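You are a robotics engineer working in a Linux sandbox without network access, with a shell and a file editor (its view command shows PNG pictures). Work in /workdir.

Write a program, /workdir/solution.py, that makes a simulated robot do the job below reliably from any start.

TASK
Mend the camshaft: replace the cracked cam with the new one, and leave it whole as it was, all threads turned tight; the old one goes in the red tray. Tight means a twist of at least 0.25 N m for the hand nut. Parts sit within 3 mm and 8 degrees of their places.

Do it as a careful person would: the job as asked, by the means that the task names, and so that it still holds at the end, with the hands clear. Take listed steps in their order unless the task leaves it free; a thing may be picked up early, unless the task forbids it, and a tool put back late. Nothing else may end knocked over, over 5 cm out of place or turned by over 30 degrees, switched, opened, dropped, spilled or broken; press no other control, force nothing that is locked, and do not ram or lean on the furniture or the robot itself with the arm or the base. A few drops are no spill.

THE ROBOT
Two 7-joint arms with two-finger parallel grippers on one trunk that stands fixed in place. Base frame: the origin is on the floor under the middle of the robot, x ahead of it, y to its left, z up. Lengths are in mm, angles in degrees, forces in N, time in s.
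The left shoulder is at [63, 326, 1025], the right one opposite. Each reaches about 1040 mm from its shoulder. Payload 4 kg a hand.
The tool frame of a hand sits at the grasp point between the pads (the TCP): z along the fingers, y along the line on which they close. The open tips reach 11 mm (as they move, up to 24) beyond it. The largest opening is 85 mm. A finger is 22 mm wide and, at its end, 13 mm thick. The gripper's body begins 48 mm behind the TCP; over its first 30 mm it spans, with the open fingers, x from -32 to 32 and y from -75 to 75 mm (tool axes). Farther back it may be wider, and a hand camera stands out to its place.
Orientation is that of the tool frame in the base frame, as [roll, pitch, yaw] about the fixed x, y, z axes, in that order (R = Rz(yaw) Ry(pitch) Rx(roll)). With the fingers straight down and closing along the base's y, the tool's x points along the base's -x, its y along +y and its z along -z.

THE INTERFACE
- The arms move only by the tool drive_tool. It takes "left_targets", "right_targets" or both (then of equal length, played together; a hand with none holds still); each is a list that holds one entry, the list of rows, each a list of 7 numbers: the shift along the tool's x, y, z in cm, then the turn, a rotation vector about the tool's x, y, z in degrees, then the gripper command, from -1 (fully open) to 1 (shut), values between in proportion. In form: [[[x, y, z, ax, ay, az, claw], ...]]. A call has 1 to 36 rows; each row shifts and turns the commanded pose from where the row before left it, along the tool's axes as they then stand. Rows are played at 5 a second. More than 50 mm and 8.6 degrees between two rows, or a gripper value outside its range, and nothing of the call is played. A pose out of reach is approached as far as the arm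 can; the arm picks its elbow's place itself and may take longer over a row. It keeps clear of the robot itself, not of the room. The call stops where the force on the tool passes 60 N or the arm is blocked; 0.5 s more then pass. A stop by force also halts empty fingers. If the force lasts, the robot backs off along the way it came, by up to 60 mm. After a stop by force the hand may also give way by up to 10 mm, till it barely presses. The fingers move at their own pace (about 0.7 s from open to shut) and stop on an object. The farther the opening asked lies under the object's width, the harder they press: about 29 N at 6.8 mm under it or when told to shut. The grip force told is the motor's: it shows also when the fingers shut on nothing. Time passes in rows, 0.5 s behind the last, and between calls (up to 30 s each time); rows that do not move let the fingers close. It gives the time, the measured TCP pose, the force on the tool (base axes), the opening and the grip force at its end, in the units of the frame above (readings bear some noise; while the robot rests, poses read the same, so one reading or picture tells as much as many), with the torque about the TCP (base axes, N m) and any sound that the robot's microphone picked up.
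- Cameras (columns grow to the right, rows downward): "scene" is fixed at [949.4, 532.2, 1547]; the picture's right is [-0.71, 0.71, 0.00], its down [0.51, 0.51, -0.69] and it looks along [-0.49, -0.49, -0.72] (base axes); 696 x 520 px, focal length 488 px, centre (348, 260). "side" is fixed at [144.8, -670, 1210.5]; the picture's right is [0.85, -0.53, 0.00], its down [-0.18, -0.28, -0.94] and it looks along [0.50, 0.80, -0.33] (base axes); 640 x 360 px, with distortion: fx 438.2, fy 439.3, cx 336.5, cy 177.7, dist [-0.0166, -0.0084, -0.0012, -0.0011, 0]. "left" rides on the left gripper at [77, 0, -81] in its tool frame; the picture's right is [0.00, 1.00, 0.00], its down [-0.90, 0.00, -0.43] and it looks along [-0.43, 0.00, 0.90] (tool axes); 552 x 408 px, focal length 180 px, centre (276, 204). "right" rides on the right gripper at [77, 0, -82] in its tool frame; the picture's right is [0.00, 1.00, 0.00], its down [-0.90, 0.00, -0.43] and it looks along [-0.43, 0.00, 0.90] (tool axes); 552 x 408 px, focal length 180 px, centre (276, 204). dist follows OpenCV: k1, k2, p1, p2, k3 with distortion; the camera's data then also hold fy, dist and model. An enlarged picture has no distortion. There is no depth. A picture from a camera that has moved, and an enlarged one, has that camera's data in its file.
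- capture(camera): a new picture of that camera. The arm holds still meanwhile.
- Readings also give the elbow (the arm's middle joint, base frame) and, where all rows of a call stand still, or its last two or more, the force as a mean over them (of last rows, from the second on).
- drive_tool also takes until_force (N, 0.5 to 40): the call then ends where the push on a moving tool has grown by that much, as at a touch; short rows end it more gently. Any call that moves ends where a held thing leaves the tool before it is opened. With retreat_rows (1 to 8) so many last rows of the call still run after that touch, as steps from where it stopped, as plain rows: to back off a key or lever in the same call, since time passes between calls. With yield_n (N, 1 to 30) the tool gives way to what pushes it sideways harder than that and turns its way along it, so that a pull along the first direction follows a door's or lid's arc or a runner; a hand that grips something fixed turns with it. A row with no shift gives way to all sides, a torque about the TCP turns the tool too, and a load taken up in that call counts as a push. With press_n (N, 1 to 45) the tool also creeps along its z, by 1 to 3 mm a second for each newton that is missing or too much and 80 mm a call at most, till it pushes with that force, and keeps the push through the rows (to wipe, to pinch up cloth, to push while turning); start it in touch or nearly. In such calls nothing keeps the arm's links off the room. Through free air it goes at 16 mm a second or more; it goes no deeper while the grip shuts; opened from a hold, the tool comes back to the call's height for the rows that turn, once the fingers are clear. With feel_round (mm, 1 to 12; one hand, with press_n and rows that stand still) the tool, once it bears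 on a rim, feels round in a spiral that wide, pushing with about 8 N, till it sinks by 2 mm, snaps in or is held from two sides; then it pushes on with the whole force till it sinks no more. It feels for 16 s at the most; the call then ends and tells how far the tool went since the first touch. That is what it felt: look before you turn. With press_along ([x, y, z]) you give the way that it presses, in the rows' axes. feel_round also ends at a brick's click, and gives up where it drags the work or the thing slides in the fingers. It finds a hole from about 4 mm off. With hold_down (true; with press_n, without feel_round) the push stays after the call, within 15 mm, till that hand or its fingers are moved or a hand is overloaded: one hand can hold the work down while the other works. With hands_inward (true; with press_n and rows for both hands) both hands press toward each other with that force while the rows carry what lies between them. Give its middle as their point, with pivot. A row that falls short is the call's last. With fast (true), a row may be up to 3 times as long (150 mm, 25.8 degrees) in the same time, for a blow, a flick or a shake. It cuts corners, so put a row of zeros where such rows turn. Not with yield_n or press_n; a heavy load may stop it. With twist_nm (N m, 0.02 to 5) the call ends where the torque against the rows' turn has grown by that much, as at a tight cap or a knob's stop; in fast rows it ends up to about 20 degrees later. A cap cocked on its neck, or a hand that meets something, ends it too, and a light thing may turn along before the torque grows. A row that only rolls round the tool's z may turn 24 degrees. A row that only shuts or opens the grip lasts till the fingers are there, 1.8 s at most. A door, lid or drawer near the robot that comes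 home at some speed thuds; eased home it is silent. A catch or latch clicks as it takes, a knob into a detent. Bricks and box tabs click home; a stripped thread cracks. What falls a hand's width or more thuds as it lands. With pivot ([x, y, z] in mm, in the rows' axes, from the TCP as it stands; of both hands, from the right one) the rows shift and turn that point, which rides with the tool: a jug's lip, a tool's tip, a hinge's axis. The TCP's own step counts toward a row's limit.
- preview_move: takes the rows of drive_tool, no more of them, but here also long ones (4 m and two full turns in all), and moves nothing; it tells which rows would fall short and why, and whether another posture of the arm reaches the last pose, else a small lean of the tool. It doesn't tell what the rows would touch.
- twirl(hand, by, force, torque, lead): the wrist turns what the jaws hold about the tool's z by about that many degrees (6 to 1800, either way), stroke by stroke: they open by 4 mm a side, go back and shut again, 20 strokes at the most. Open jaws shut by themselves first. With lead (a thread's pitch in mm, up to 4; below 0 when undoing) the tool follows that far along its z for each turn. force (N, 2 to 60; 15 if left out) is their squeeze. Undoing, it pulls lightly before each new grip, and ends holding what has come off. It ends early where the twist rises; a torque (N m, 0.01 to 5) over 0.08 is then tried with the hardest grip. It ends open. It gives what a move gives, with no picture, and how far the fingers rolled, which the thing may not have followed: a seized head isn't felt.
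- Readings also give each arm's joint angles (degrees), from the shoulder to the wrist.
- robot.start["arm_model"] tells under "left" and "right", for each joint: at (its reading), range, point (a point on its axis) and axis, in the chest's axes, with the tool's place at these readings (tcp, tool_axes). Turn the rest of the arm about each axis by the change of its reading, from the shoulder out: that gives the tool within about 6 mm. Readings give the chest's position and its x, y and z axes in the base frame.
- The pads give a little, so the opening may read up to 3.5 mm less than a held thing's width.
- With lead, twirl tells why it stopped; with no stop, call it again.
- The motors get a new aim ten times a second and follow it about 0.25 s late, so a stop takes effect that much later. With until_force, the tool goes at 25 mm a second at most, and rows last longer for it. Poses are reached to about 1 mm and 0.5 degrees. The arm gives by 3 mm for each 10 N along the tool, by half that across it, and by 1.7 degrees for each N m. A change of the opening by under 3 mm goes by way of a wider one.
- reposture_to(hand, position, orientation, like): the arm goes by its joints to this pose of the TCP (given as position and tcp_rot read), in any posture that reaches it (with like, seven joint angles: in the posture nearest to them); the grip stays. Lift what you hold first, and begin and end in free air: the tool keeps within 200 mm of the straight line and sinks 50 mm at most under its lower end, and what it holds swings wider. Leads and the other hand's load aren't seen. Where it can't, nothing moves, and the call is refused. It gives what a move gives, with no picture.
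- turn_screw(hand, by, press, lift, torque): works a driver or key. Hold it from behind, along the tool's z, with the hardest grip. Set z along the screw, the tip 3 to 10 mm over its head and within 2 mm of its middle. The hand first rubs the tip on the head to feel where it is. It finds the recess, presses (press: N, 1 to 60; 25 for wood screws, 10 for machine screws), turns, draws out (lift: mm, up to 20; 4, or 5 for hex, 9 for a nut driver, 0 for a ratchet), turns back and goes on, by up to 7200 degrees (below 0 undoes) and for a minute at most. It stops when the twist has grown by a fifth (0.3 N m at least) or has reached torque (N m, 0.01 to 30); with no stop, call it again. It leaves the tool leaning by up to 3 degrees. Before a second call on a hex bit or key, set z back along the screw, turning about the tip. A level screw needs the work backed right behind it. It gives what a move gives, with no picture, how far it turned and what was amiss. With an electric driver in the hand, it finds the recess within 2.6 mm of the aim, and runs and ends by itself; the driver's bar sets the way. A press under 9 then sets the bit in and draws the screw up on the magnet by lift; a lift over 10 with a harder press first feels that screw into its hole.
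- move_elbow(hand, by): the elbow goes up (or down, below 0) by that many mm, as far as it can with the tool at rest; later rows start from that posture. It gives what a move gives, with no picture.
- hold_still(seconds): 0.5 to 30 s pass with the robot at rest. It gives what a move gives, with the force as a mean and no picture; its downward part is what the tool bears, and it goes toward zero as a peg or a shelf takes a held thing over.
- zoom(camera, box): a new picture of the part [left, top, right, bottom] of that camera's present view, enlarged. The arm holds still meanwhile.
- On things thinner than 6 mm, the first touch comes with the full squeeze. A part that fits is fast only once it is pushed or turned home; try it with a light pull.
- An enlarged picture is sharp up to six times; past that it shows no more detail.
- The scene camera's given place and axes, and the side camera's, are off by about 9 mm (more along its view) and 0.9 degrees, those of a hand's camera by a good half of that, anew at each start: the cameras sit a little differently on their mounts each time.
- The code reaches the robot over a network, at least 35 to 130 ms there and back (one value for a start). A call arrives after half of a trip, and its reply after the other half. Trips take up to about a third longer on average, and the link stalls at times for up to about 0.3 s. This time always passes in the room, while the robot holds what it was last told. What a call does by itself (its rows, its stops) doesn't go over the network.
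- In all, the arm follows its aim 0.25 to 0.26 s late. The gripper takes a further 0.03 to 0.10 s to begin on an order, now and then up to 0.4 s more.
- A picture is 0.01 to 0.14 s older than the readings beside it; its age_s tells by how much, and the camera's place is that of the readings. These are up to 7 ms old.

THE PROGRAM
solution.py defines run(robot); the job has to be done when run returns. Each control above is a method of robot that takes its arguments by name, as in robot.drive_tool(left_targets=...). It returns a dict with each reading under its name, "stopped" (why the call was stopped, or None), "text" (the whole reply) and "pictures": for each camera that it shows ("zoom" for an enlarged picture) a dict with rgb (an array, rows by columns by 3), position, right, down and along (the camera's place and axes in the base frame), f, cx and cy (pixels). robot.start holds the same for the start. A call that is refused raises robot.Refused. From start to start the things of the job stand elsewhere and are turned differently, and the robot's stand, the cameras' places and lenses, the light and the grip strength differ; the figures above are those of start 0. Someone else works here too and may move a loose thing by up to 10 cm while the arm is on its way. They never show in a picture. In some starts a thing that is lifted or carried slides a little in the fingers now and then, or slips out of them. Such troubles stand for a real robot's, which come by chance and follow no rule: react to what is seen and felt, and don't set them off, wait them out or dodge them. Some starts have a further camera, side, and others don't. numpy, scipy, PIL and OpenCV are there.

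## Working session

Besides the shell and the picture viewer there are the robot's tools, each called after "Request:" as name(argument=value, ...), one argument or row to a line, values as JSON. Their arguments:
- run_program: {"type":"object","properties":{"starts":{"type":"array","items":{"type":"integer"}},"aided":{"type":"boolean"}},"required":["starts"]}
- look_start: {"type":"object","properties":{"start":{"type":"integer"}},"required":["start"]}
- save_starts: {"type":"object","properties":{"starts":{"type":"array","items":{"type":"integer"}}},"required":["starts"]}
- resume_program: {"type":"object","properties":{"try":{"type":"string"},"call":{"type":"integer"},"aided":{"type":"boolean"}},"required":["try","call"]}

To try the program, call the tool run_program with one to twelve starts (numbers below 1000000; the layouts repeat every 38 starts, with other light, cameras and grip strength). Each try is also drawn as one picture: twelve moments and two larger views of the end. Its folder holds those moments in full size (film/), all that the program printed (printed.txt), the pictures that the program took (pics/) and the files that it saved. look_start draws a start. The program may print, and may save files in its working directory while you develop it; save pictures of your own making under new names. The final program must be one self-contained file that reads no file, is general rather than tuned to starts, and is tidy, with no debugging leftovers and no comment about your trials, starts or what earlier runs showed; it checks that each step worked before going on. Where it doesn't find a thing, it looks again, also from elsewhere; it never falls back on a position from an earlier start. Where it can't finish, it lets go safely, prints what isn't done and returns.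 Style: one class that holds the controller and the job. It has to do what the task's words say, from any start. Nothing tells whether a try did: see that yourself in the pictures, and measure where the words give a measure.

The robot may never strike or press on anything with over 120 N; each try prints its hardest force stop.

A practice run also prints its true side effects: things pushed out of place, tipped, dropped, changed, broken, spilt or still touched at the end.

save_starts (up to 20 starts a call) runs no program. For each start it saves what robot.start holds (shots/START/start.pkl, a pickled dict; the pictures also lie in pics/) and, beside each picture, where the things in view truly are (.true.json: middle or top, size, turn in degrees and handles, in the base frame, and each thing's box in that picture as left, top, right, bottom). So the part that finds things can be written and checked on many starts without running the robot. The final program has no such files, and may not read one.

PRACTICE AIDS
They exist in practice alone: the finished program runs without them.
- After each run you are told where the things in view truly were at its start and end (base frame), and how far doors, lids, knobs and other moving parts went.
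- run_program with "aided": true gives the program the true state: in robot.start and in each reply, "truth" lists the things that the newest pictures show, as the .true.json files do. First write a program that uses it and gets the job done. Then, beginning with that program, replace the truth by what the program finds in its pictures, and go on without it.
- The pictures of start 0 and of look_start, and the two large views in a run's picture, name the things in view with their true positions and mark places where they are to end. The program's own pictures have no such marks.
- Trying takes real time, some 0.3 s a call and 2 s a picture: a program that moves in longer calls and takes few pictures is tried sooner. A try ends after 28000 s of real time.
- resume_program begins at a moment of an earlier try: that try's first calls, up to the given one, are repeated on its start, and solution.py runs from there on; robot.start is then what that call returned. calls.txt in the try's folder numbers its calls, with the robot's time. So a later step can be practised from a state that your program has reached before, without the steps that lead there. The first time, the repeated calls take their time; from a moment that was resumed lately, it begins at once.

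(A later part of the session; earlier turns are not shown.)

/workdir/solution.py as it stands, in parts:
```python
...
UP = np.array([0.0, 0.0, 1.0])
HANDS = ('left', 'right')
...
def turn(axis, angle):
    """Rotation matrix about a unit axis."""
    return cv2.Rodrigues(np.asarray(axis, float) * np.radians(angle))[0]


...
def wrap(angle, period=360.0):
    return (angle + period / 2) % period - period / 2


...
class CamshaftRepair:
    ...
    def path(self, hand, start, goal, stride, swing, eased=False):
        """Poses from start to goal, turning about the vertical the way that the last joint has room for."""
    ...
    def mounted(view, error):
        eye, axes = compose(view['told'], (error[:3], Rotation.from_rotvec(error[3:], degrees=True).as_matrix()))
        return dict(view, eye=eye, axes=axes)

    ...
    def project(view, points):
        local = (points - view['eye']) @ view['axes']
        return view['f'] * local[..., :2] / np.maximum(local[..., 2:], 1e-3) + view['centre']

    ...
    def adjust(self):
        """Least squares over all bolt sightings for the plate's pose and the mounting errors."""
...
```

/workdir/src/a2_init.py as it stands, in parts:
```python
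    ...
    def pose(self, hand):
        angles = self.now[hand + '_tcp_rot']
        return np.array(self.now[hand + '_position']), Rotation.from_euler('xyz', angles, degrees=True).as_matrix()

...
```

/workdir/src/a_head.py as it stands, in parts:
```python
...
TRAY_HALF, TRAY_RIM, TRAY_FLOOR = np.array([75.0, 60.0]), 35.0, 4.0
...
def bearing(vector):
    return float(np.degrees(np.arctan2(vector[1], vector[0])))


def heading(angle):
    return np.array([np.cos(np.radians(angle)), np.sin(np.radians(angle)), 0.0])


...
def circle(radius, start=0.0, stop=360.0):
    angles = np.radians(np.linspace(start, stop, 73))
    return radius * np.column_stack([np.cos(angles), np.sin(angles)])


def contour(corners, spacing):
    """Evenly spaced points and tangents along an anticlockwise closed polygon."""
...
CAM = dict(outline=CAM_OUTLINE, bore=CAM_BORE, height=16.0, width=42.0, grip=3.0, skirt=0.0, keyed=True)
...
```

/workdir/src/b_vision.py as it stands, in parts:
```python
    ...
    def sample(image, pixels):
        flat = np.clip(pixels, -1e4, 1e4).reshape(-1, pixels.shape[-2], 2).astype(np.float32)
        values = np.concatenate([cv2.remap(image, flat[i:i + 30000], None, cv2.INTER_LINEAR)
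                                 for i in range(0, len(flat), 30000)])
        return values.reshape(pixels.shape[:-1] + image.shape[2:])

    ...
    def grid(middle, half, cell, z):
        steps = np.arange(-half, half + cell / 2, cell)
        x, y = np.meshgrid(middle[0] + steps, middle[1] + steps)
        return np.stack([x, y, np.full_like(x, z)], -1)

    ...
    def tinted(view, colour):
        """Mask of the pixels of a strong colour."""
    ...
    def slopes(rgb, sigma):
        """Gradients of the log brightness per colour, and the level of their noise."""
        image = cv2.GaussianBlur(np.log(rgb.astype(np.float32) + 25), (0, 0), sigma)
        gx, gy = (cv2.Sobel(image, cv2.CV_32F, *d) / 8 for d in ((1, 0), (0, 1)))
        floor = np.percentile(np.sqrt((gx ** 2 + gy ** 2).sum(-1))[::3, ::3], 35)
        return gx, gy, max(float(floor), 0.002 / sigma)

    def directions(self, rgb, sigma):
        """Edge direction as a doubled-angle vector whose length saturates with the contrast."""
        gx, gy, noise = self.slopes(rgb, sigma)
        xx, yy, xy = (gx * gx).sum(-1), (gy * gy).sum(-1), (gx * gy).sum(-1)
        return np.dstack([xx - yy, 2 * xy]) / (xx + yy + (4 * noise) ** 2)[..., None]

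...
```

View /workdir/dev/m.png

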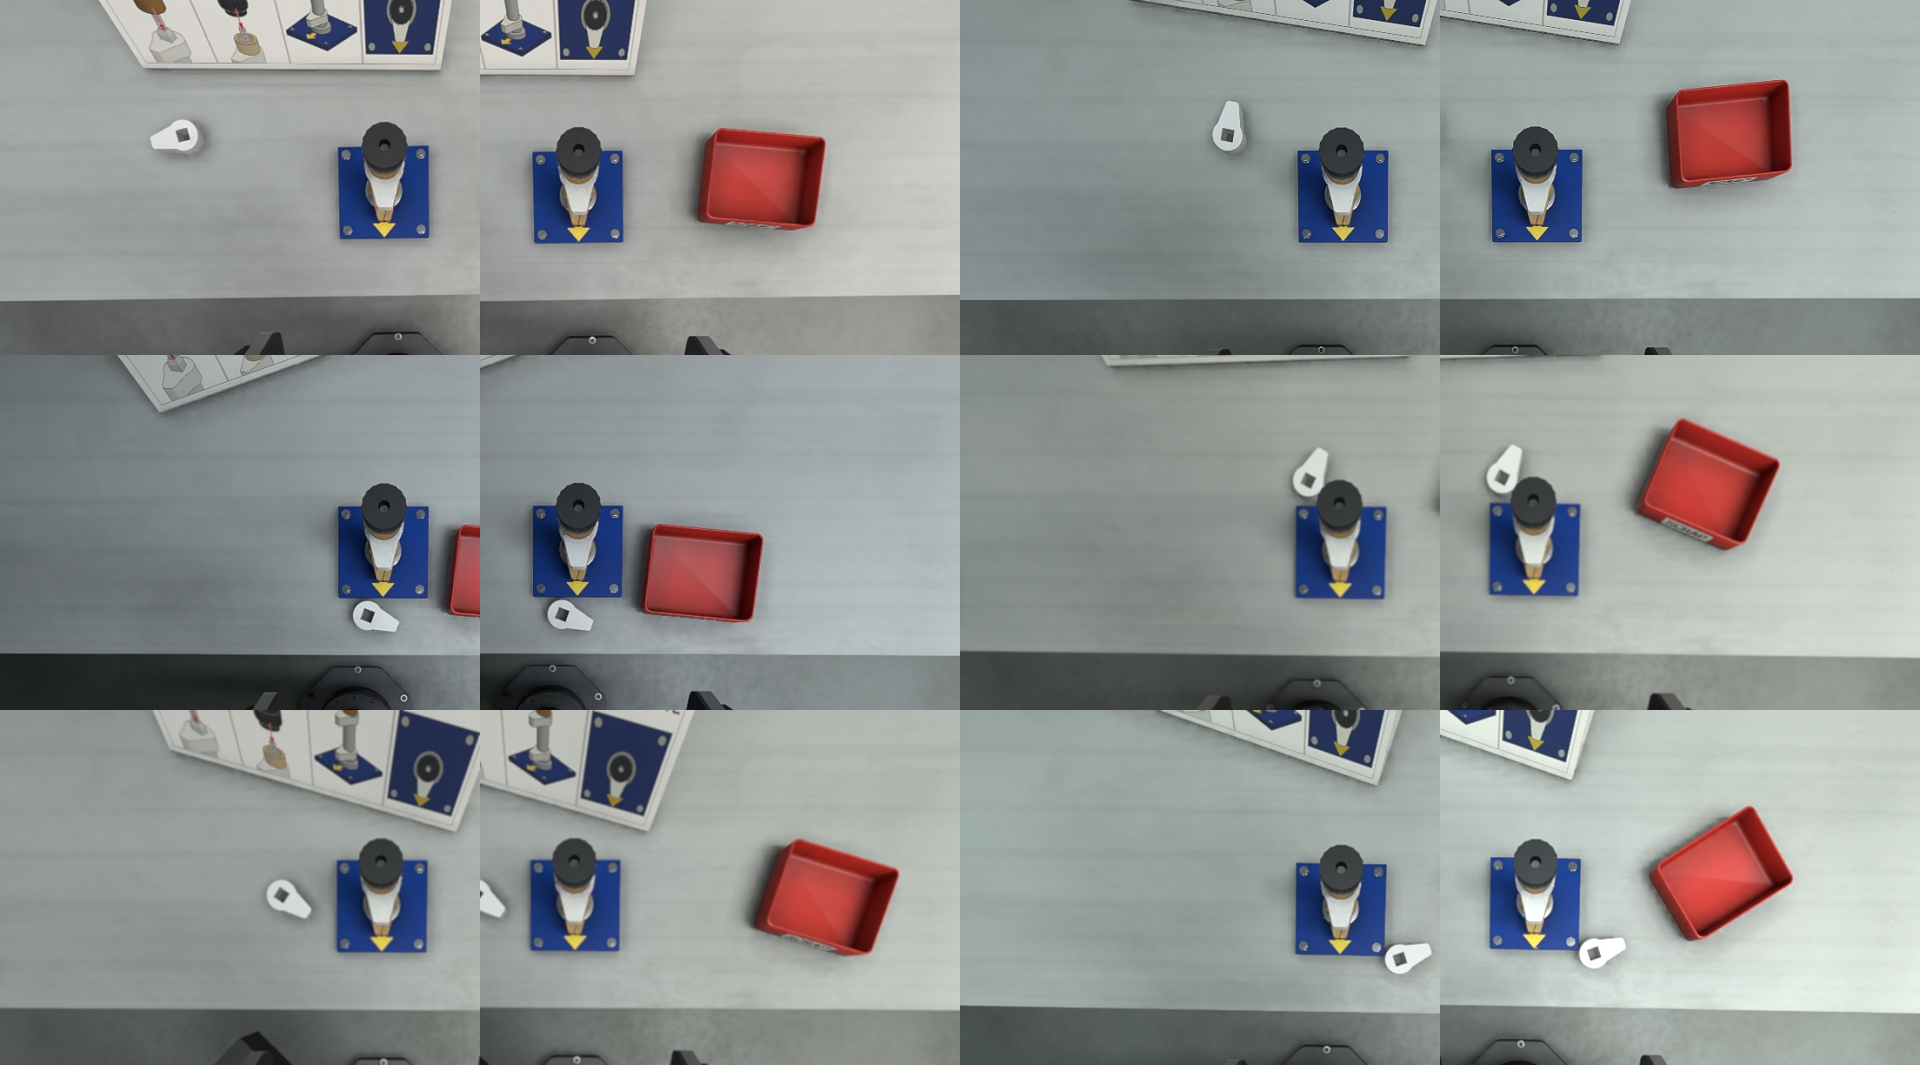

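```bash
cd /workdir && cat > dev/t7.py <<'E'
import pickle,json,sys,numpy as np
sys.path.insert(0,'/workdir')
from solution import *
class X(CamshaftRepair):
    def __init__(s): s.mount={}
for s in (0,3,4,6,10,13,14,20,30,32):
    L=pickle.load(open(f'runs/009_start{s}/log.pkl','rb'))
    T={t['name']:t for t in json.load(open(f'shots/{s}/pics/000_scene.true.json'))['things']}
    tr=T.get('hand nut')
    print(s,'true',tr['centre'][:2],wrap(tr['yaw']-90))
    for h in HANDS:
        x=X(); x.base=L['base'].copy(); x.nose=L['nose']; x.sightings=[q for q in L['sightings'] if q[0]['camera']==h]
        x.adjust()
        r=np.array([(x.project(x.mounted(v,x.mount[h]),x.base+turn(UP,x.nose)@b)-p)*300/v['f'] for v,b,p in x.sightings])
        print('  ',h,len(x.sightings),'d',(x.base-np.r_[tr['centre'][:2],740]).round(1),round(wrap(x.nose-tr['yaw']+90),2),'mount',x.mount[h].round(2),'rms',np.sqrt((r**2).mean()).round(3))
    x=X(); x.base=L['base'].copy(); x.nose=L['nose']; x.sightings=L['sightings']; x.adjust()
    r=np.array([(x.project(x.mounted(v,x.mount[v['camera']]),x.base+turn(UP,x.nose)@b)-p)*300/v['f'] for v,b,p in x.sightings])
    print('   joint',(x.base-np.r_[tr['centre'][:2],740]).round(1),round(wrap(x.nose-tr['yaw']+90),2),np.sqrt((r**2).mean()).round(3))
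E
python3 dev/t7.py
python3 - <<'E'
import json,glob
for s in range(38):
    T={}
    for f in glob.glob(f'/workdir/shots/{s}/pics/*.true.json'):
        for t in json.load(open(f))['things']:
            T[(t['name'],round(t.get('foot_top_z',[0])[0]))]=t
    print(s,[(k[0][:5],k[1],t['yaw']) for k,t in sorted(T.items(),key=lambda kv:kv[0][1]) if 'cam' in k[0] or 'nut' in k[0]])
E
```

```text
0 true [585.0, 50.0] -180.0
   left 13 d [-1.2  1.   0.6] -0.34 mount [-2.34  5.3  -0.83  0.08 -0.07  0.42] rms 0.044
   right 13 d [-0.7 -0.1  1.4] 0.39 mount [-3.35 -0.83 -0.03  0.29 -0.45 -0.36] rms 0.044
   joint [-0.7  0.8 -0.7] -0.46 0.144
3 true [635.0, -100.0] -180.0
   left 13 d [ 0.4 -0.7 -1.1] -0.07 mount [-2.35  4.28 -3.55 -0.15  0.01 -0.1 ] rms 0.104
   right 14 d [ 0.1  0.1 -0.6] 0.58 mount [ 1.96 -0.6   5.9  -0.31  0.16 -0.04] rms 0.042
   joint [-0.4 -0.3  1.2] 0.43 0.166
4 true [485.0, 50.0] -180.0
   left 13 d [ 0.3  1.  -0.5] -0.41 mount [ 0.2   0.12 -5.81  0.27  0.25 -0.05] rms 0.034
   right 13 d [-0.4  0.4 -1.1] -0.43 mount [ 3.25  1.84  9.34  0.4  -0.57  0.8 ] rms 0.059
   joint [ 0.3  0.4 -1.4] 0.54 0.142
6 true [685.0, -100.0] -180.0
   left 15 d [-0.3  1.5 -0.9] -0.29 mount [ 0.15 -2.58  1.4   0.24  0.52  0.03] rms 0.097
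   right 14 d [-0.2  0.6  0.7] -0.39 mount [ 1.67 -2.83 -1.28 -0.27  0.23  0.58] rms 0.078
   joint [ 0.2  1.3 -1.5] -0.53 0.206
10 true [485.0, -100.0] -180.0
   left 15 d [0.7 0.9 0.2] -0.13 mount [ 1.48  1.   -8.35  0.57 -0.28  0.01] rms 0.089
   right 14 d [ 0.2  0.8 -1.6] -0.54 mount [-4.04  2.83 -0.04 -0.06 -0.47  0.51] rms 0.052
   joint [ 0.7  0.3 -1.3] 0.51 0.183
13 true [535.0, -100.0] -180.0
   left 13 d [ 0.5 -2.1 -0.1] 0.0 mount [-2.13  2.98  1.29  0.08  0.06  0.25] rms 0.08
   right 13 d [-0.2 -0.9 -0.7] -0.21 mount [-0.91  4.7   9.19 -0.27  0.1   0.13] rms 0.054
   joint [-0.2 -1.8  1.3] 0.73 0.181
14 true [449.0, 449.0] -135.0
   left 14 d [ 0.4 -0.4 -1.4] 0.0 mount [ 2.46  1.31 -3.62  0.25 -0.35 -0.11] rms 0.058
   right 12 d [-0.8 -0.8 -0.4] -0.31 mount [ 5.1   2.96 -3.49 -0.2   0.24  0.12] rms 0.069
   joint [ 0.3 -0.5 -1.1] 0.08 0.094
20 true [585.0, -50.0] -180.0
   left 13 d [0.5 0.4 0.6] -0.1 mount [-4.41  0.23 -3.3   0.21  0.2  -0.23] rms 0.061
   right 14 d [-0.3  0.3 -0.6] -0.3 mount [-3.62 -3.32 -9.24 -0.11  0.07  0.21] rms 0.056
   joint [ 0.3 -0.3 -0.2] 1.08 0.191
30 true [414.0, 484.0] -135.0
   left 14 d [-1.3  1.6 -0.2] -0.24 mount [ 3.34  6.43 -1.93 -0.13  0.35  0.28] rms 0.105
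   right 12 d [-0.5  0.8  0.1] -0.07 mount [ 2.6   2.67  6.04 -0.62  0.    0.4 ] rms 0.041
   joint [-1.1  1.7 -0.6] -0.46 0.115
32 true [535.0, -50.0] -180.0
   left 15 d [ 1.4 -0.4 -0.4] -0.45 mount [-1.11 -0.62 -7.2   0.12  0.07  0.23] rms 0.092
   right 13 d [ 0.4 -0.3 -0.4] -0.22 mount [ 1.03  5.12  5.33 -0.45  0.06 -0.08] rms 0.039
   joint [ 0.9 -0.7 -0.5] 0.79 0.176
0 [('cam', 740, -168.0), ('crack', 770, -90.0), ('cam', 846, -90.0), ('hand ', 878, -90.0)]
1 [('cam', 740, -109.0), ('crack', 770, -90.0), ('cam', 846, -90.0), ('hand ', 878, -90.0)]
2 [('cam', 740, -31.0), ('crack', 770, -90.0), ('cam', 846, -90.0), ('hand ', 878, -90.0)]
3 [('cam', 740, 79.0), ('crack', 770, -90.0), ('cam', 846, -90.0), ('hand ', 878, -90.0)]
4 [('cam', 740, -10.0), ('camsh', 740, -103.0), ('crack', 770, -90.0), ('cam', 846, -90.0), ('hand ', 878, -90.0)]
5 [('cam', 740, -10.0), ('crack', 770, -90.0), ('cam', 846, -90.0), ('hand ', 878, -90.0)]
6 [('cam', 740, 113.0), ('crack', 770, -90.0), ('cam', 846, -90.0), ('hand ', 878, -90.0)]
7 [('cam', 740, 129.0), ('crack', 770, -90.0), ('cam', 846, -90.0), ('hand ', 878, -90.0)]
8 [('cam', 740, 49.0), ('crack', 770, -90.0), ('cam', 846, -90.0), ('hand ', 878, -90.0)]
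9 [('cam', 740, -115.0), ('crack', 770, -90.0), ('cam', 846, -90.0), ('hand ', 878, -90.0)]
10 [('cam', 740, -20.0), ('camsh', 740, -72.0), ('crack', 770, -90.0), ('cam', 846, -90.0), ('hand ', 878, -90.0)]
11 [('cam', 740, 39.0), ('crack', 770, -90.0), ('cam', 846, -90.0), ('hand ', 878, -90.0)]
12 [('cam', 740, -35.0), ('camsh', 740, -90.0), ('crack', 770, -90.0), ('cam', 846, -90.0), ('hand ', 878, -90.0)]
13 [('cam', 740, 64.0), ('crack', 770, -90.0), ('cam', 846, -90.0), ('hand ', 878, -90.0)]
14 [('cam', 740, 10.0), ('camsh', 740, -61.0), ('crack', 770, -45.0), ('cam', 846, -45.0), ('hand ', 878, -45.0)]
15 [('cam', 740, -28.0), ('crack', 770, -90.0), ('cam', 846, -90.0), ('hand ', 878, -90.0)]
16 [('cam', 740, -172.0), ('crack', 770, -90.0), ('cam', 846, -90.0), ('hand ', 878, -90.0)]
17 [('cam', 740, 25.0), ('crack', 770, -90.0), ('cam', 846, -90.0), ('hand ', 878, -90.0)]
18 [('cam', 740, 81.0), ('crack', 770, -90.0), ('cam', 846, -90.0), ('hand ', 878, -90.0)]
19 [('cam', 740, -158.0), ('crack', 770, -90.0), ('cam', 846, -90.0), ('hand ', 878, -90.0)]
20 [('cam', 740, 20.0), ('crack', 770, -90.0), ('cam', 846, -90.0), ('hand ', 878, -90.0)]
21 [('cam', 740, -155.0), ('crack', 770, -90.0), ('cam', 846, -90.0), ('hand ', 878, -90.0)]
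22 [('cam', 740, -126.0), ('crack', 770, -90.0), ('cam', 846, -90.0), ('hand ', 878, -90.0)]
23 [('cam', 740, 139.0), ('crack', 770, -90.0), ('cam', 846, -90.0), ('hand ', 878, -90.0)]
24 [('cam', 740, 79.0), ('crack', 770, -90.0), ('cam', 846, -90.0), ('hand ', 878, -90.0)]
25 [('cam', 740, -62.0), ('crack', 770, -90.0), ('cam', 846, -90.0), ('hand ', 878, -90.0)]
26 [('cam', 740, -127.0), ('crack', 770, -90.0), ('cam', 846, -90.0), ('hand ', 878, -90.0)]
27 [('cam', 740, -169.0), ('crack', 770, -90.0), ('cam', 846, -90.0), ('hand ', 878, -90.0)]
28 [('cam', 740, 45.0), ('crack', 770, -90.0), ('cam', 846, -90.0), ('hand ', 878, -90.0)]
29 [('cam', 740, 131.0), ('crack', 770, -90.0), ('cam', 846, -90.0), ('hand ', 878, -90.0)]
30 [('cam', 740, -133.0), ('crack', 770, -45.0), ('cam', 846, -45.0), ('hand ', 878, -45.0)]
31 [('cam', 740, -177.0), ('crack', 770, -90.0), ('cam', 846, -90.0), ('hand ', 878, -90.0)]
32 [('cam', 740, -177.0), ('crack', 770, -90.0), ('cam', 846, -90.0), ('hand ', 878, -90.0)]
33 [('cam', 740, -104.0), ('crack', 770, -90.0), ('cam', 846, -90.0), ('hand ', 878, -90.0)]
34 [('cam', 740, 109.0), ('crack', 770, -90.0), ('cam', 846, -90.0), ('hand ', 878, -90.0)]
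35 [('cam', 740, -44.0), ('camsh', 740, -88.0), ('crack', 770, -90.0), ('cam', 846, -90.0), ('hand ', 878, -90.0)]
36 [('cam', 740, -75.0), ('crack', 770, -90.0), ('cam', 846, -90.0), ('hand ', 878, -90.0)]
37 [('cam', 740, -18.0), ('crack', 770, -90.0), ('cam', 846, -90.0), ('hand ', 878, -90.0)]
```

```bash
cd /workdir && cat > src/b2_table.py <<'E'

    def spot_tray(self, views):
        """Pose of the red tray: the rectangle that is red both at the height of its rim and of its foot."""
        cells = self.grid(self.base, 720, 4.0, self.table)
        red = 0.0
        for view in views:
            mask = self.tinted(view, 'red').astype(np.float32)
            red = np.maximum(red, np.minimum(*(self.sample(mask, self.project(view, cells + z * UP))
                                               for z in (TRAY_FLOOR, TRAY_RIM))))
        best = (0.0, None)
        for yaw in np.arange(0, 180, 3.0):
            beyond = (np.abs(self.grid((0, 0), 120, 4.0, 0.0) @ turn(UP, yaw))[..., :2] - TRAY_HALF).max(-1)
            inside, rim, outside = beyond < 0, (beyond < 0) & (beyond > -10), (beyond > 1) & (beyond < 20)
            kernel = 0.4 * inside / inside.sum() + 0.6 * rim / rim.sum() - 3 * outside / outside.sum()
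            score = cv2.filter2D(red, -1, kernel.astype(np.float32))
            if score.max() > best[0]:
                best = (score.max(), (cells.reshape(-1, 3)[score.argmax()], turn(UP, yaw)))
        return best[1] if best[0] > 0.4 else None

    def map_table(self, views):
        """Chart the table round the plate: how far each place is from its borders, and from anything on it."""
        self.cells = self.grid(self.base, 720, 4.0, self.table)
        bare = np.zeros(self.cells.shape[:2], bool)
        for view in views:
            gx, gy, noise = self.slopes(view['rgb'], 1.6)
            smooth = np.sqrt((gx ** 2 + gy ** 2).sum(-1)) < max(3.5 * noise, 0.016)
            smooth = ndimage.binary_erosion(smooth & ~self.tinted(view, 'red'), iterations=2)
            bare |= self.sample(smooth.astype(np.float32), self.project(view, self.cells)) > 0.9
        reach = np.linalg.norm(self.cells - self.base, axis=-1)
        labels, _ = ndimage.label(ndimage.binary_erosion(bare, iterations=3))
        votes = np.bincount(labels[(reach < 140) & (labels > 0)], minlength=2)
        bare &= ndimage.binary_dilation(np.isin(labels, np.flatnonzero(votes > 0.15 * votes.sum())), iterations=4)
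        table = ndimage.binary_fill_holes(ndimage.binary_closing(bare, iterations=3) | (reach < 110))
        self.room = 4 * ndimage.distance_transform_edt(bare)
        self.inland = 4 * (ndimage.distance_transform_edt(table) - ndimage.distance_transform_edt(~table))

    def charted(self, chart, points):
        return self.sample(chart.astype(np.float32), (points[None, :, :2] - self.cells[0, 0, :2]) / 4)[0]

    def likely_places(self, view, part):
        """Poses on the table at which a picture shows something like the top of the part, likeliest first."""
        cells = self.grid(self.base, 720, 2.0, self.table)
        pixels = self.project(view, cells + part['height'] * UP)
        field = self.sample(self.directions(view['rgb'], 1.0), pixels)
        step = [np.gradient(pixels, axis=k) for k in (1, 0)]
        angle = np.arctan2(field[..., 1], field[..., 0]) / 2
        normal = [np.cos(angle) * s[..., 0] + np.sin(angle) * s[..., 1] for s in step]
        doubled = 2 * np.arctan2(normal[1], normal[0])
        field = [(np.linalg.norm(field, axis=-1) * f(doubled)).astype(np.float32) for f in (np.cos, np.sin)]
        points, tangents = (np.vstack(both) for both in zip(contour(part['outline'], 1.0), contour(part['bore'], 0.7)))
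        yaws = np.arange(0, 360, 8.0) if part['keyed'] else [0.0]
        scores = []
        for yaw in yaws:
            columns, rows = np.round(points @ turn(UP, yaw).T / 2 + 24).astype(int).T[:2]
            doubled = 2 * (np.arctan2(tangents[:, 1], tangents[:, 0]) + np.radians(yaw + 90))
            scores.append(0.0)
            for layer, f in zip(field, (np.cos, np.sin)):
                kernel = np.zeros((49, 49), np.float32)
                np.add.at(kernel, (rows, columns), f(doubled) / len(points))
                scores[-1] = scores[-1] + cv2.filter2D(layer, -1, kernel)
        score, which = np.max(scores, axis=0), np.argmax(scores, axis=0)
        peaks = np.argwhere((score == ndimage.maximum_filter(score, 21)) & (score > 0.22))
        found = [(score[r, c], (cells[r, c], turn(UP, yaws[which[r, c]]))) for r, c in peaks]
        return sorted(found, key=lambda entry: -entry[0])

    def has_colour(self, view, part, pose):
        """Whether the top of a part at this pose has the part's colour, judged against the table."""
        face = (contour(part['outline'], 3.0)[0] * 0.8 if part['width'] > 30 else contour(circle(13.5), 3.0)[0])
        face, ground = (np.median(self.sample(view['rgb'], self.project(view, points)[None])[0], axis=0) + 10.0 for points in (
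            (face + part['height'] * UP) @ pose[1].T + pose[0], contour(circle(50), 8.0)[0] + pose[0]))
        ratio = face / ground
        return part['colour'] == ('brown' if ratio[0] > 1.3 * ratio[2] else 'dark' if ratio.mean() < 0.65 else 'pale')
E
cat src/a_head.py src/a2_init.py src/b_vision.py src/b2_table.py src/c_survey.py > dev/sol.py
cat > dev/t8.py <<'E'
import pickle,json,sys,time,glob,numpy as np
sys.path.insert(0,'/workdir/dev')
from sol import *
np.set_printoptions(precision=2,suppress=True,linewidth=200)
class X(CamshaftRepair):
    def __init__(s): s.mount={}
ims=[]
for s in (0,3,4,6,10,13,14,20,30,32):
    L=pickle.load(open(f'runs/009_start{s}/log.pkl','rb'))
    T={}
    for f in glob.glob(f'/workdir/shots/{s}/pics/*.true.json'):
        for t in json.load(open(f))['things']: T[(t['name'],round(t.get('foot_top_z',[0])[0]))]=t
    x=X(); x.base=L['base']; x.nose=L['nose']; V=L['over']
    t0=time.time(); tray=x.spot_tray(V); t1=time.time(); x.map_table(V); t2=time.time()
    tt=[t for k,t in T.items() if 'tray' in k[0]][0]; tc=T[('cam',740)]
    print(s,'tray',None if tray is None else ((tray[0][:2]-tt['top'][:2]).round(1),round(wrap(bearing(tray[1][:,0])-tt['yaw'],180))),round(t1-t0,2),round(t2-t1,2))
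    part=dict(CAM,colour='pale'); axis=np.array(tc['centre'])-12*heading(tc['yaw']-90)
    for v in V:
        t0=time.time(); F=x.likely_places(v,part)
        print('    ',round(time.time()-t0,2),[(round(float(q),2),np.linalg.norm((p[0]-axis)[:2]).round(0).item(),round(wrap(bearing(p[1][:,0])-tc['yaw']+90)),x.has_colour(v,part,p),x.charted(x.inland,p[0][None])[0].round().item()) for q,p in F[:4]])
    o=np.maximum(*[x.sample(v['rgb'],x.project(v,x.cells)) for v in V]).copy()
    o[x.room>0,1]=255; o[x.room>45,0]=0; o[np.abs(x.inland)<=4]=(255,0,255)
    ims.append(np.ascontiguousarray(o.transpose(1,0,2)[::-1,::-1,::-1]))
cv2.imwrite('dev/m.png',np.vstack([np.hstack(ims[:5]),np.hstack(ims[5:])]))
E
python3 dev/t8.py
```

```text
0 tray (array([-3.7, -2.2]), 0) 1.18 0.2
     5.07 [(0.47, 353.0, 66, False, -70.0), (0.46, 610.0, 82, False, 200.0), (0.45, 333.0, 82, False, 112.0), (0.44, 297.0, 66, False, 142.0)]
     4.56 [(0.88, 3.0, 2, True, 68.0), (0.47, 264.0, 162, False, 92.0), (0.45, 299.0, 66, False, 142.0), (0.45, 335.0, 74, False, 112.0)]
3 tray (array([ 2.6, -1.3]), 0) 0.86 0.12
     3.76 [(0.49, 507.0, 19, False, 192.0), (0.49, 176.0, -85, False, 90.0), (0.44, 175.0, -157, False, 144.0), (0.41, 254.0, 107, False, 90.0)]
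     3.96 [(0.93, 2.0, 3, True, 155.0), (0.49, 177.0, -77, False, 88.0), (0.45, 175.0, -157, False, 144.0), (0.42, 254.0, 107, False, 90.0)]
4 tray (array([5.3, 0.4]), -1) 0.87 0.11
     3.92 [(0.45, 653.0, -60, False, 204.0), (0.44, 253.0, 4, False, 92.0), (0.43, 667.0, 116, False, 130.0), (0.43, 297.0, -68, False, 132.0)]
     3.83 [(0.9, 2.0, 4, True, 100.0), (0.55, 35.0, -180, True, 94.0), (0.46, 251.0, 4, False, 90.0), (0.44, 312.0, -68, False, -82.0)]
6 tray (array([-1.8, -1.7]), -2) 0.87 0.12
     3.82 [(0.49, 329.0, -111, False, 89.0), (0.43, 405.0, 145, False, -72.0), (0.43, 353.0, 169, False, 144.0), (0.43, 401.0, 161, False, 102.0)]
     3.58 [(0.89, 5.0, 1, True, 126.0), (0.49, 331.0, -119, False, 90.0), (0.43, 353.0, 169, False, 146.0), (0.42, 401.0, 129, False, 104.0)]
10 tray (array([ 4.7, -0.7]), -1) 0.86 0.11
     3.78 [(0.88, 0.0, -2, True, 16.0), (0.46, 94.0, -82, False, 104.0), (0.44, 140.0, -42, False, 142.0), (0.44, 48.0, 14, False, 42.0)]
     4.1 [(0.88, 0.0, -2, True, 16.0), (0.46, 95.0, -58, False, 110.0), (0.43, 140.0, -42, False, 142.0), (0.43, 47.0, 22, False, 40.0)]
13 tray (array([4.8, 0.2]), 0) 1.16 0.19
     5.12 [(0.89, 0.0, 2, True, 156.0), (0.5, 104.0, -142, False, 144.0), (0.47, 151.0, -70, False, 90.0), (0.44, 339.0, 2, False, 163.0)]
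     4.81 [(0.9, 0.0, 2, True, 156.0), (0.49, 151.0, -78, True, 90.0), (0.49, 104.0, -142, False, 144.0), (0.43, 107.0, -150, False, 193.0)]
14 tray (array([4.3, 0.5]), 2) 1.09 0.17
     4.93 [(0.62, 269.0, -72, False, -72.0), (0.49, 553.0, 104, False, 98.0), (0.48, 113.0, 16, False, 90.0), (0.48, 136.0, -48, False, 110.0)]
     4.18 [(0.93, 1.0, 0, True, 123.0), (0.6, 269.0, -72, False, -72.0), (0.54, 36.0, -176, True, 135.0), (0.51, 112.0, 24, True, 88.0)]
20 tray (array([ 5.3, -1.3]), 2) 1.01 0.11
     4.75 [(0.89, 2.0, -2, True, 72.0), (0.48, 139.0, -26, False, 90.0), (0.46, 280.0, -74, False, 158.0), (0.44, 117.0, -98, False, 142.0)]
     4.33 [(0.9, 2.0, -2, True, 72.0), (0.48, 139.0, -26, False, 90.0), (0.46, 118.0, -98, False, 144.0), (0.41, 182.0, -90, False, 133.0)]
30 tray (array([ 1.9, -3.3]), -1) 0.96 0.12
     3.96 [(0.56, 381.0, 71, False, -71.0), (0.48, 134.0, 175, False, 89.0), (0.47, 173.0, 95, False, 132.0), (0.45, 551.0, -105, False, 127.0)]
     4.51 [(0.89, 3.0, -1, True, 140.0), (0.55, 137.0, 175, False, 89.0), (0.45, 172.0, 95, False, 133.0), (0.41, 237.0, -1, False, 89.0)]
32 tray (array([ 3.9, -2.7]), 4) 1.12 0.11
     4.49 [(0.51, 136.0, 171, False, 90.0), (0.48, 189.0, 99, False, 116.0), (0.43, 172.0, 107, False, 137.0), (0.41, 441.0, 91, False, -36.0)]
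     4.58 [(0.91, 3.0, 3, True, 84.0), (0.48, 189.0, 99, False, 116.0), (0.45, 138.0, 171, True, 88.0), (0.42, 172.0, 83, False, 137.0)]
```

View /workdir/dev/m.png

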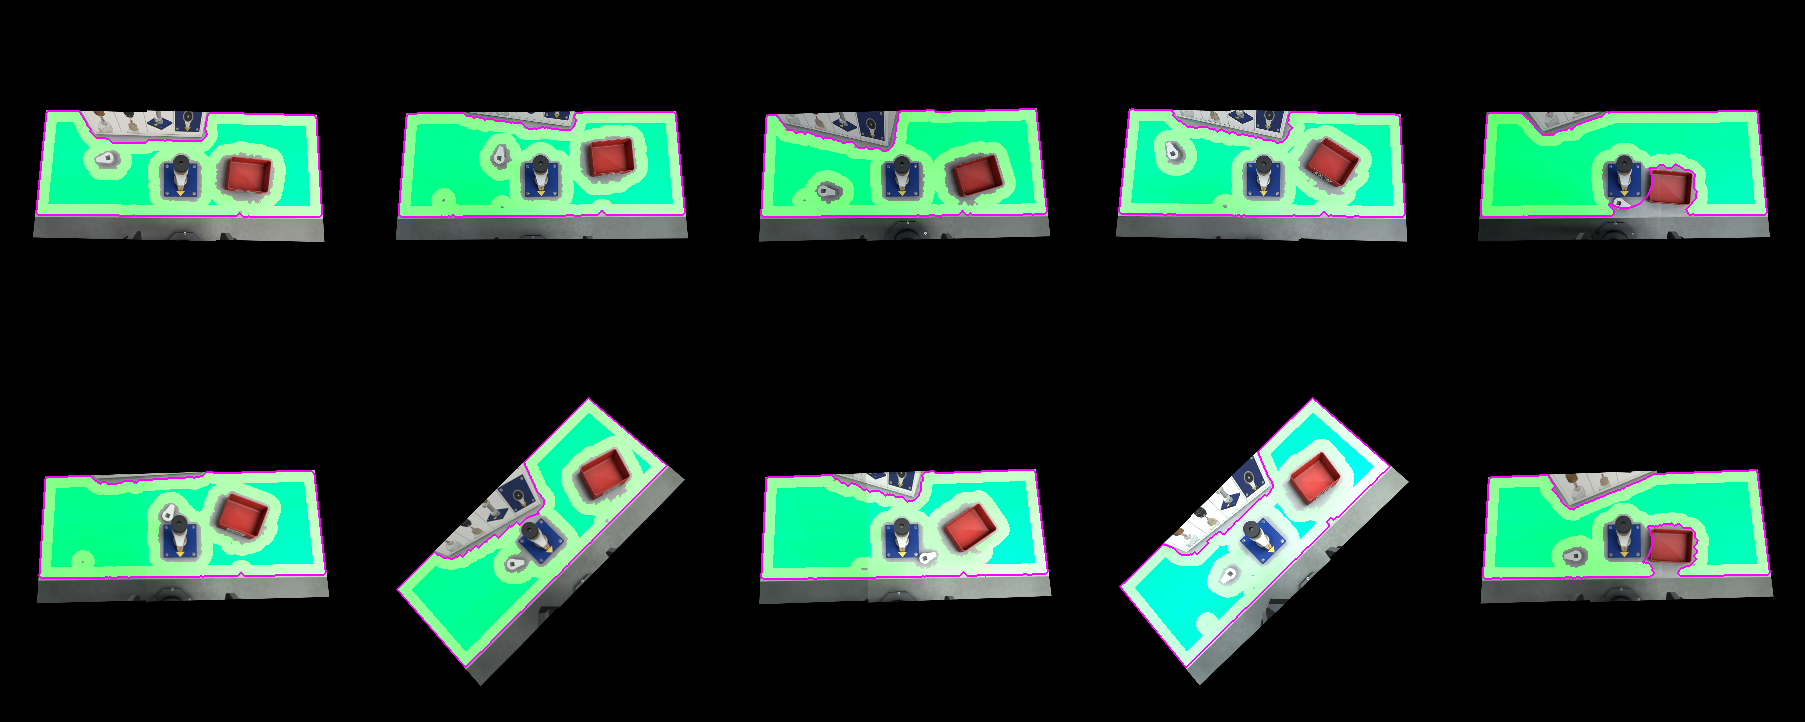

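```bash
cd /workdir && grep -h -i -B1 -A3 "twirl\|rolled\|come off" runs/00[4-8]_start0/printed.txt | cut -c1-420 | head -50; cat dev/e2.py | head -60; python3 -c "
import pickle
s=pickle.load(open('shots/0/start.pkl','rb')); print(s['arm_model']['right']['range']); print(s.keys())"
```

```text
chest axes: [[1.0, 0.0, 0.0], [0.0, 1.0, 0.0], [0.0, 0.0, 1.0]]
fingers rolled: 0.0
strokes: 0
stopped: the jaws are shut, and hold nothing
--
grip 0 [584.5  50.2 907.8] o 42.1 29.0 F [-0.2, -0.2, -0.1] [0.18, -0.37, 0.18] [0.03, -0.11, 0.01] None []
104.7 [585.   50.2 912.1] [-179.9, 0.0, 150.5] [42.5, 47.0, 31.4, 64.7, -23.5, 74.2, -163.6] [0.5, -1.0, -0.1] 61.7 ['fingers rolled: -690.0', 'strokes: 5']
176.3 [585.2  50.  916.7] [179.4, 0.3, 150.5] [44.0, 47.0, 34.0, 64.7, -24.5, 74.7, -163.1] [-0.6, 0.4, -0.8] 61.7 ['fingers rolled: -720.0', 'strokes: 5']
249.0 [585.3  50.3 920.8] [179.9, 0.1, 150.9] [43.7, 47.0, 34.2, 63.9, -25.0, 75.8, -163.2] [0.2, -0.4, -0.1] 61.7 ['fingers rolled: -720.0', 'strokes: 5']
268.5 [585.   49.6 925.9] [-180.0, 0.2, 150.9] [43.7, 46.6, 34.3, 63.6, -25.0, 76.4, -163.3] [-0.1, 0.5, -1.2] 42.2 ['fingers rolled: -180.0', 'strokes: 2', 'stopped: it has come off its thread and is still held']
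--
['stopped', 'text', 'time', 'chest position', 'chest axes', 'fingers rolled', 'strokes', 'pictures', 'arm_model']
go left [585.  50. 960.] err [-0.3 -0.8  0.1] [ 0.  -0.   0.1] F [-0.2, 0.7, 1.0] [-0.07, -0.07, -0.34] [0.02, 0.02, -0.01] o 42.0  []
go left [585.  50. 960.] err [-0.5  1.4 -0.1] [-0.1  0.1  0. ] F [-0.8, 0.9, 0.2] [-0.09, 0.0, -0.49] [0.0, 0.03, -0.05] o 42.0  []
go left [470.  170.  959.9] err [ 1.4 -0.3 -1.3] [ 0.1 -0.4  0. ] F [-0.1, -1.5, -0.4] None [-0.01, 0.06, -0.01] o 42.0  []
def corner(R,w):
    return R@np.array([-11.,0,21]) if R[2,0]>0.01 else R@np.array([0,0,21.])
def run(robot):
    print([k for k in robot.start if 'left' not in k and 'right' not in k])
    robot.start.setdefault('arm_model',AM)
    x=X(robot); x.home=HOME; h='left'; x.claw[h]=1
    S=np.array([585,50,0.])
    x.shot(h,x.pose(h)[0]-[0,0,10],80,'nut held')
    x.go(h,S+[0,0,960],frame(-20),still=2)
    x.go(h,S+[0,0,960],frame(0),still=2)
    x.shot(h,x.pose(h)[0]-[0,0,20],100,'nut held')
    def park(P,R,zb,tag):
        x.go(h,[P[0],P[1],x.pose(h)[0][2]],R)
        x.go(h,[P[0],P[1],zb+12],R)
        x.go(h,[P[0],P[1],zb-6],R,step=2,until_force=4)
        x.shot('side',[P[0],P[1],780],200)
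        w=x.now[h+'_opening']
        x.grip(h,w+16)
        x.go(h,x.pose(h)[0]+[0,0,50],R,still=2)
        x.shot(h,[P[0]+5,P[1],760],110,tag)
        x.go(h,[P[0],P[1],960],R)
    park([470,170],frame(0),740+34,'nut parked')
    # bush with 30 deg tilt
    R=frame(0,30); c=corner(R,36)
    x.grip(h,56)
    x.go(h,S+[0,0,930]-c,R,still=2)
    x.shot(h,S+[0,0,878],70,'bush on')
    x.go(h,S+[0,0,865]-c,R,still=2)
    x.shot('side',S+[0,0,880],200)
    x.grip(h,0)
    x.shot(h,S+[0,0,878],70,'bush held')
    x.go(h,S+[0,0,905]-c,R,still=2,step=10)
    x.shot(h,S+[0,0,918],70,'bush held')
    x.go(h,S+[0,0,940]-c,R)
    park([540,200],R,743-c[2],'bush parked')
    x.grip(h,62)
    x.go(h,S+[0,0,930]-c,R,still=2)
    x.shot(h,S+[0,0,862],90,'cam on')
    x.go(h,S+[0,0,849]-c,R,still=2)
    x.grip(h,0)
    x.shot(h,S+[0,0,862],90,'cam held')
    x.go(h,S+[0,0,905]-c,R,still=2,step=6)
    x.shot(h,S+[0,0,918],90,'cam held')
    x.go(h,S+[0,0,940]-c,R)
    park([480,270],R,743-c[2],'cam parked')
    x.grip(h,50)
    x.go(h,S+[0,0,930]-c,R,still=2)
    x.shot(h,S+[0,0,862],60,'spacer on')
    x.go(h,S+[0,0,826]-c,R,still=2)
    x.shot('side',S+[0,0,880],200)
    x.grip(h,0)
    x.shot(h,S+[0,0,846],70,'spacer held')
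    x.go(h,S+[0,0,945]-c,R,still=2,step=10)
    x.shot(h,S+[0,0,965],70,'spacer held')
    park([560,290],R,780-c[2],'spacer parked')
    x.grip(h,85)
    x.go(h,S+[0,0,930]-c,R,still=2)
    x.shot(h,S+[0,0,870],50,'shaft')
    x.go(h,S+[0,0,930],frame(-45),still=2)
    x.shot(h,S+[0,0,870],70,'shaft')
[[-175.0, 175.0], [-126.0, 126.0], [-175.0, 175.0], [2.0, 145.0], [-175.0, 175.0], [-117.0, 117.0], [-175.0, 175.0]]
dict_keys(['stopped', 'text', 'time', 'left_position', 'left_tcp_rot', 'left_force', 'left_ft_torque', 'left_opening', 'left_finger_force', 'left_joint angles', 'left_elbow', 'right_position', 'right_tcp_rot', 'right_force', 'right_ft_torque', 'right_opening', 'right_finger_force', 'right_joint angles', 'right_elbow', 'chest position', 'chest axes', 'pictures', 'arm_model'])
```

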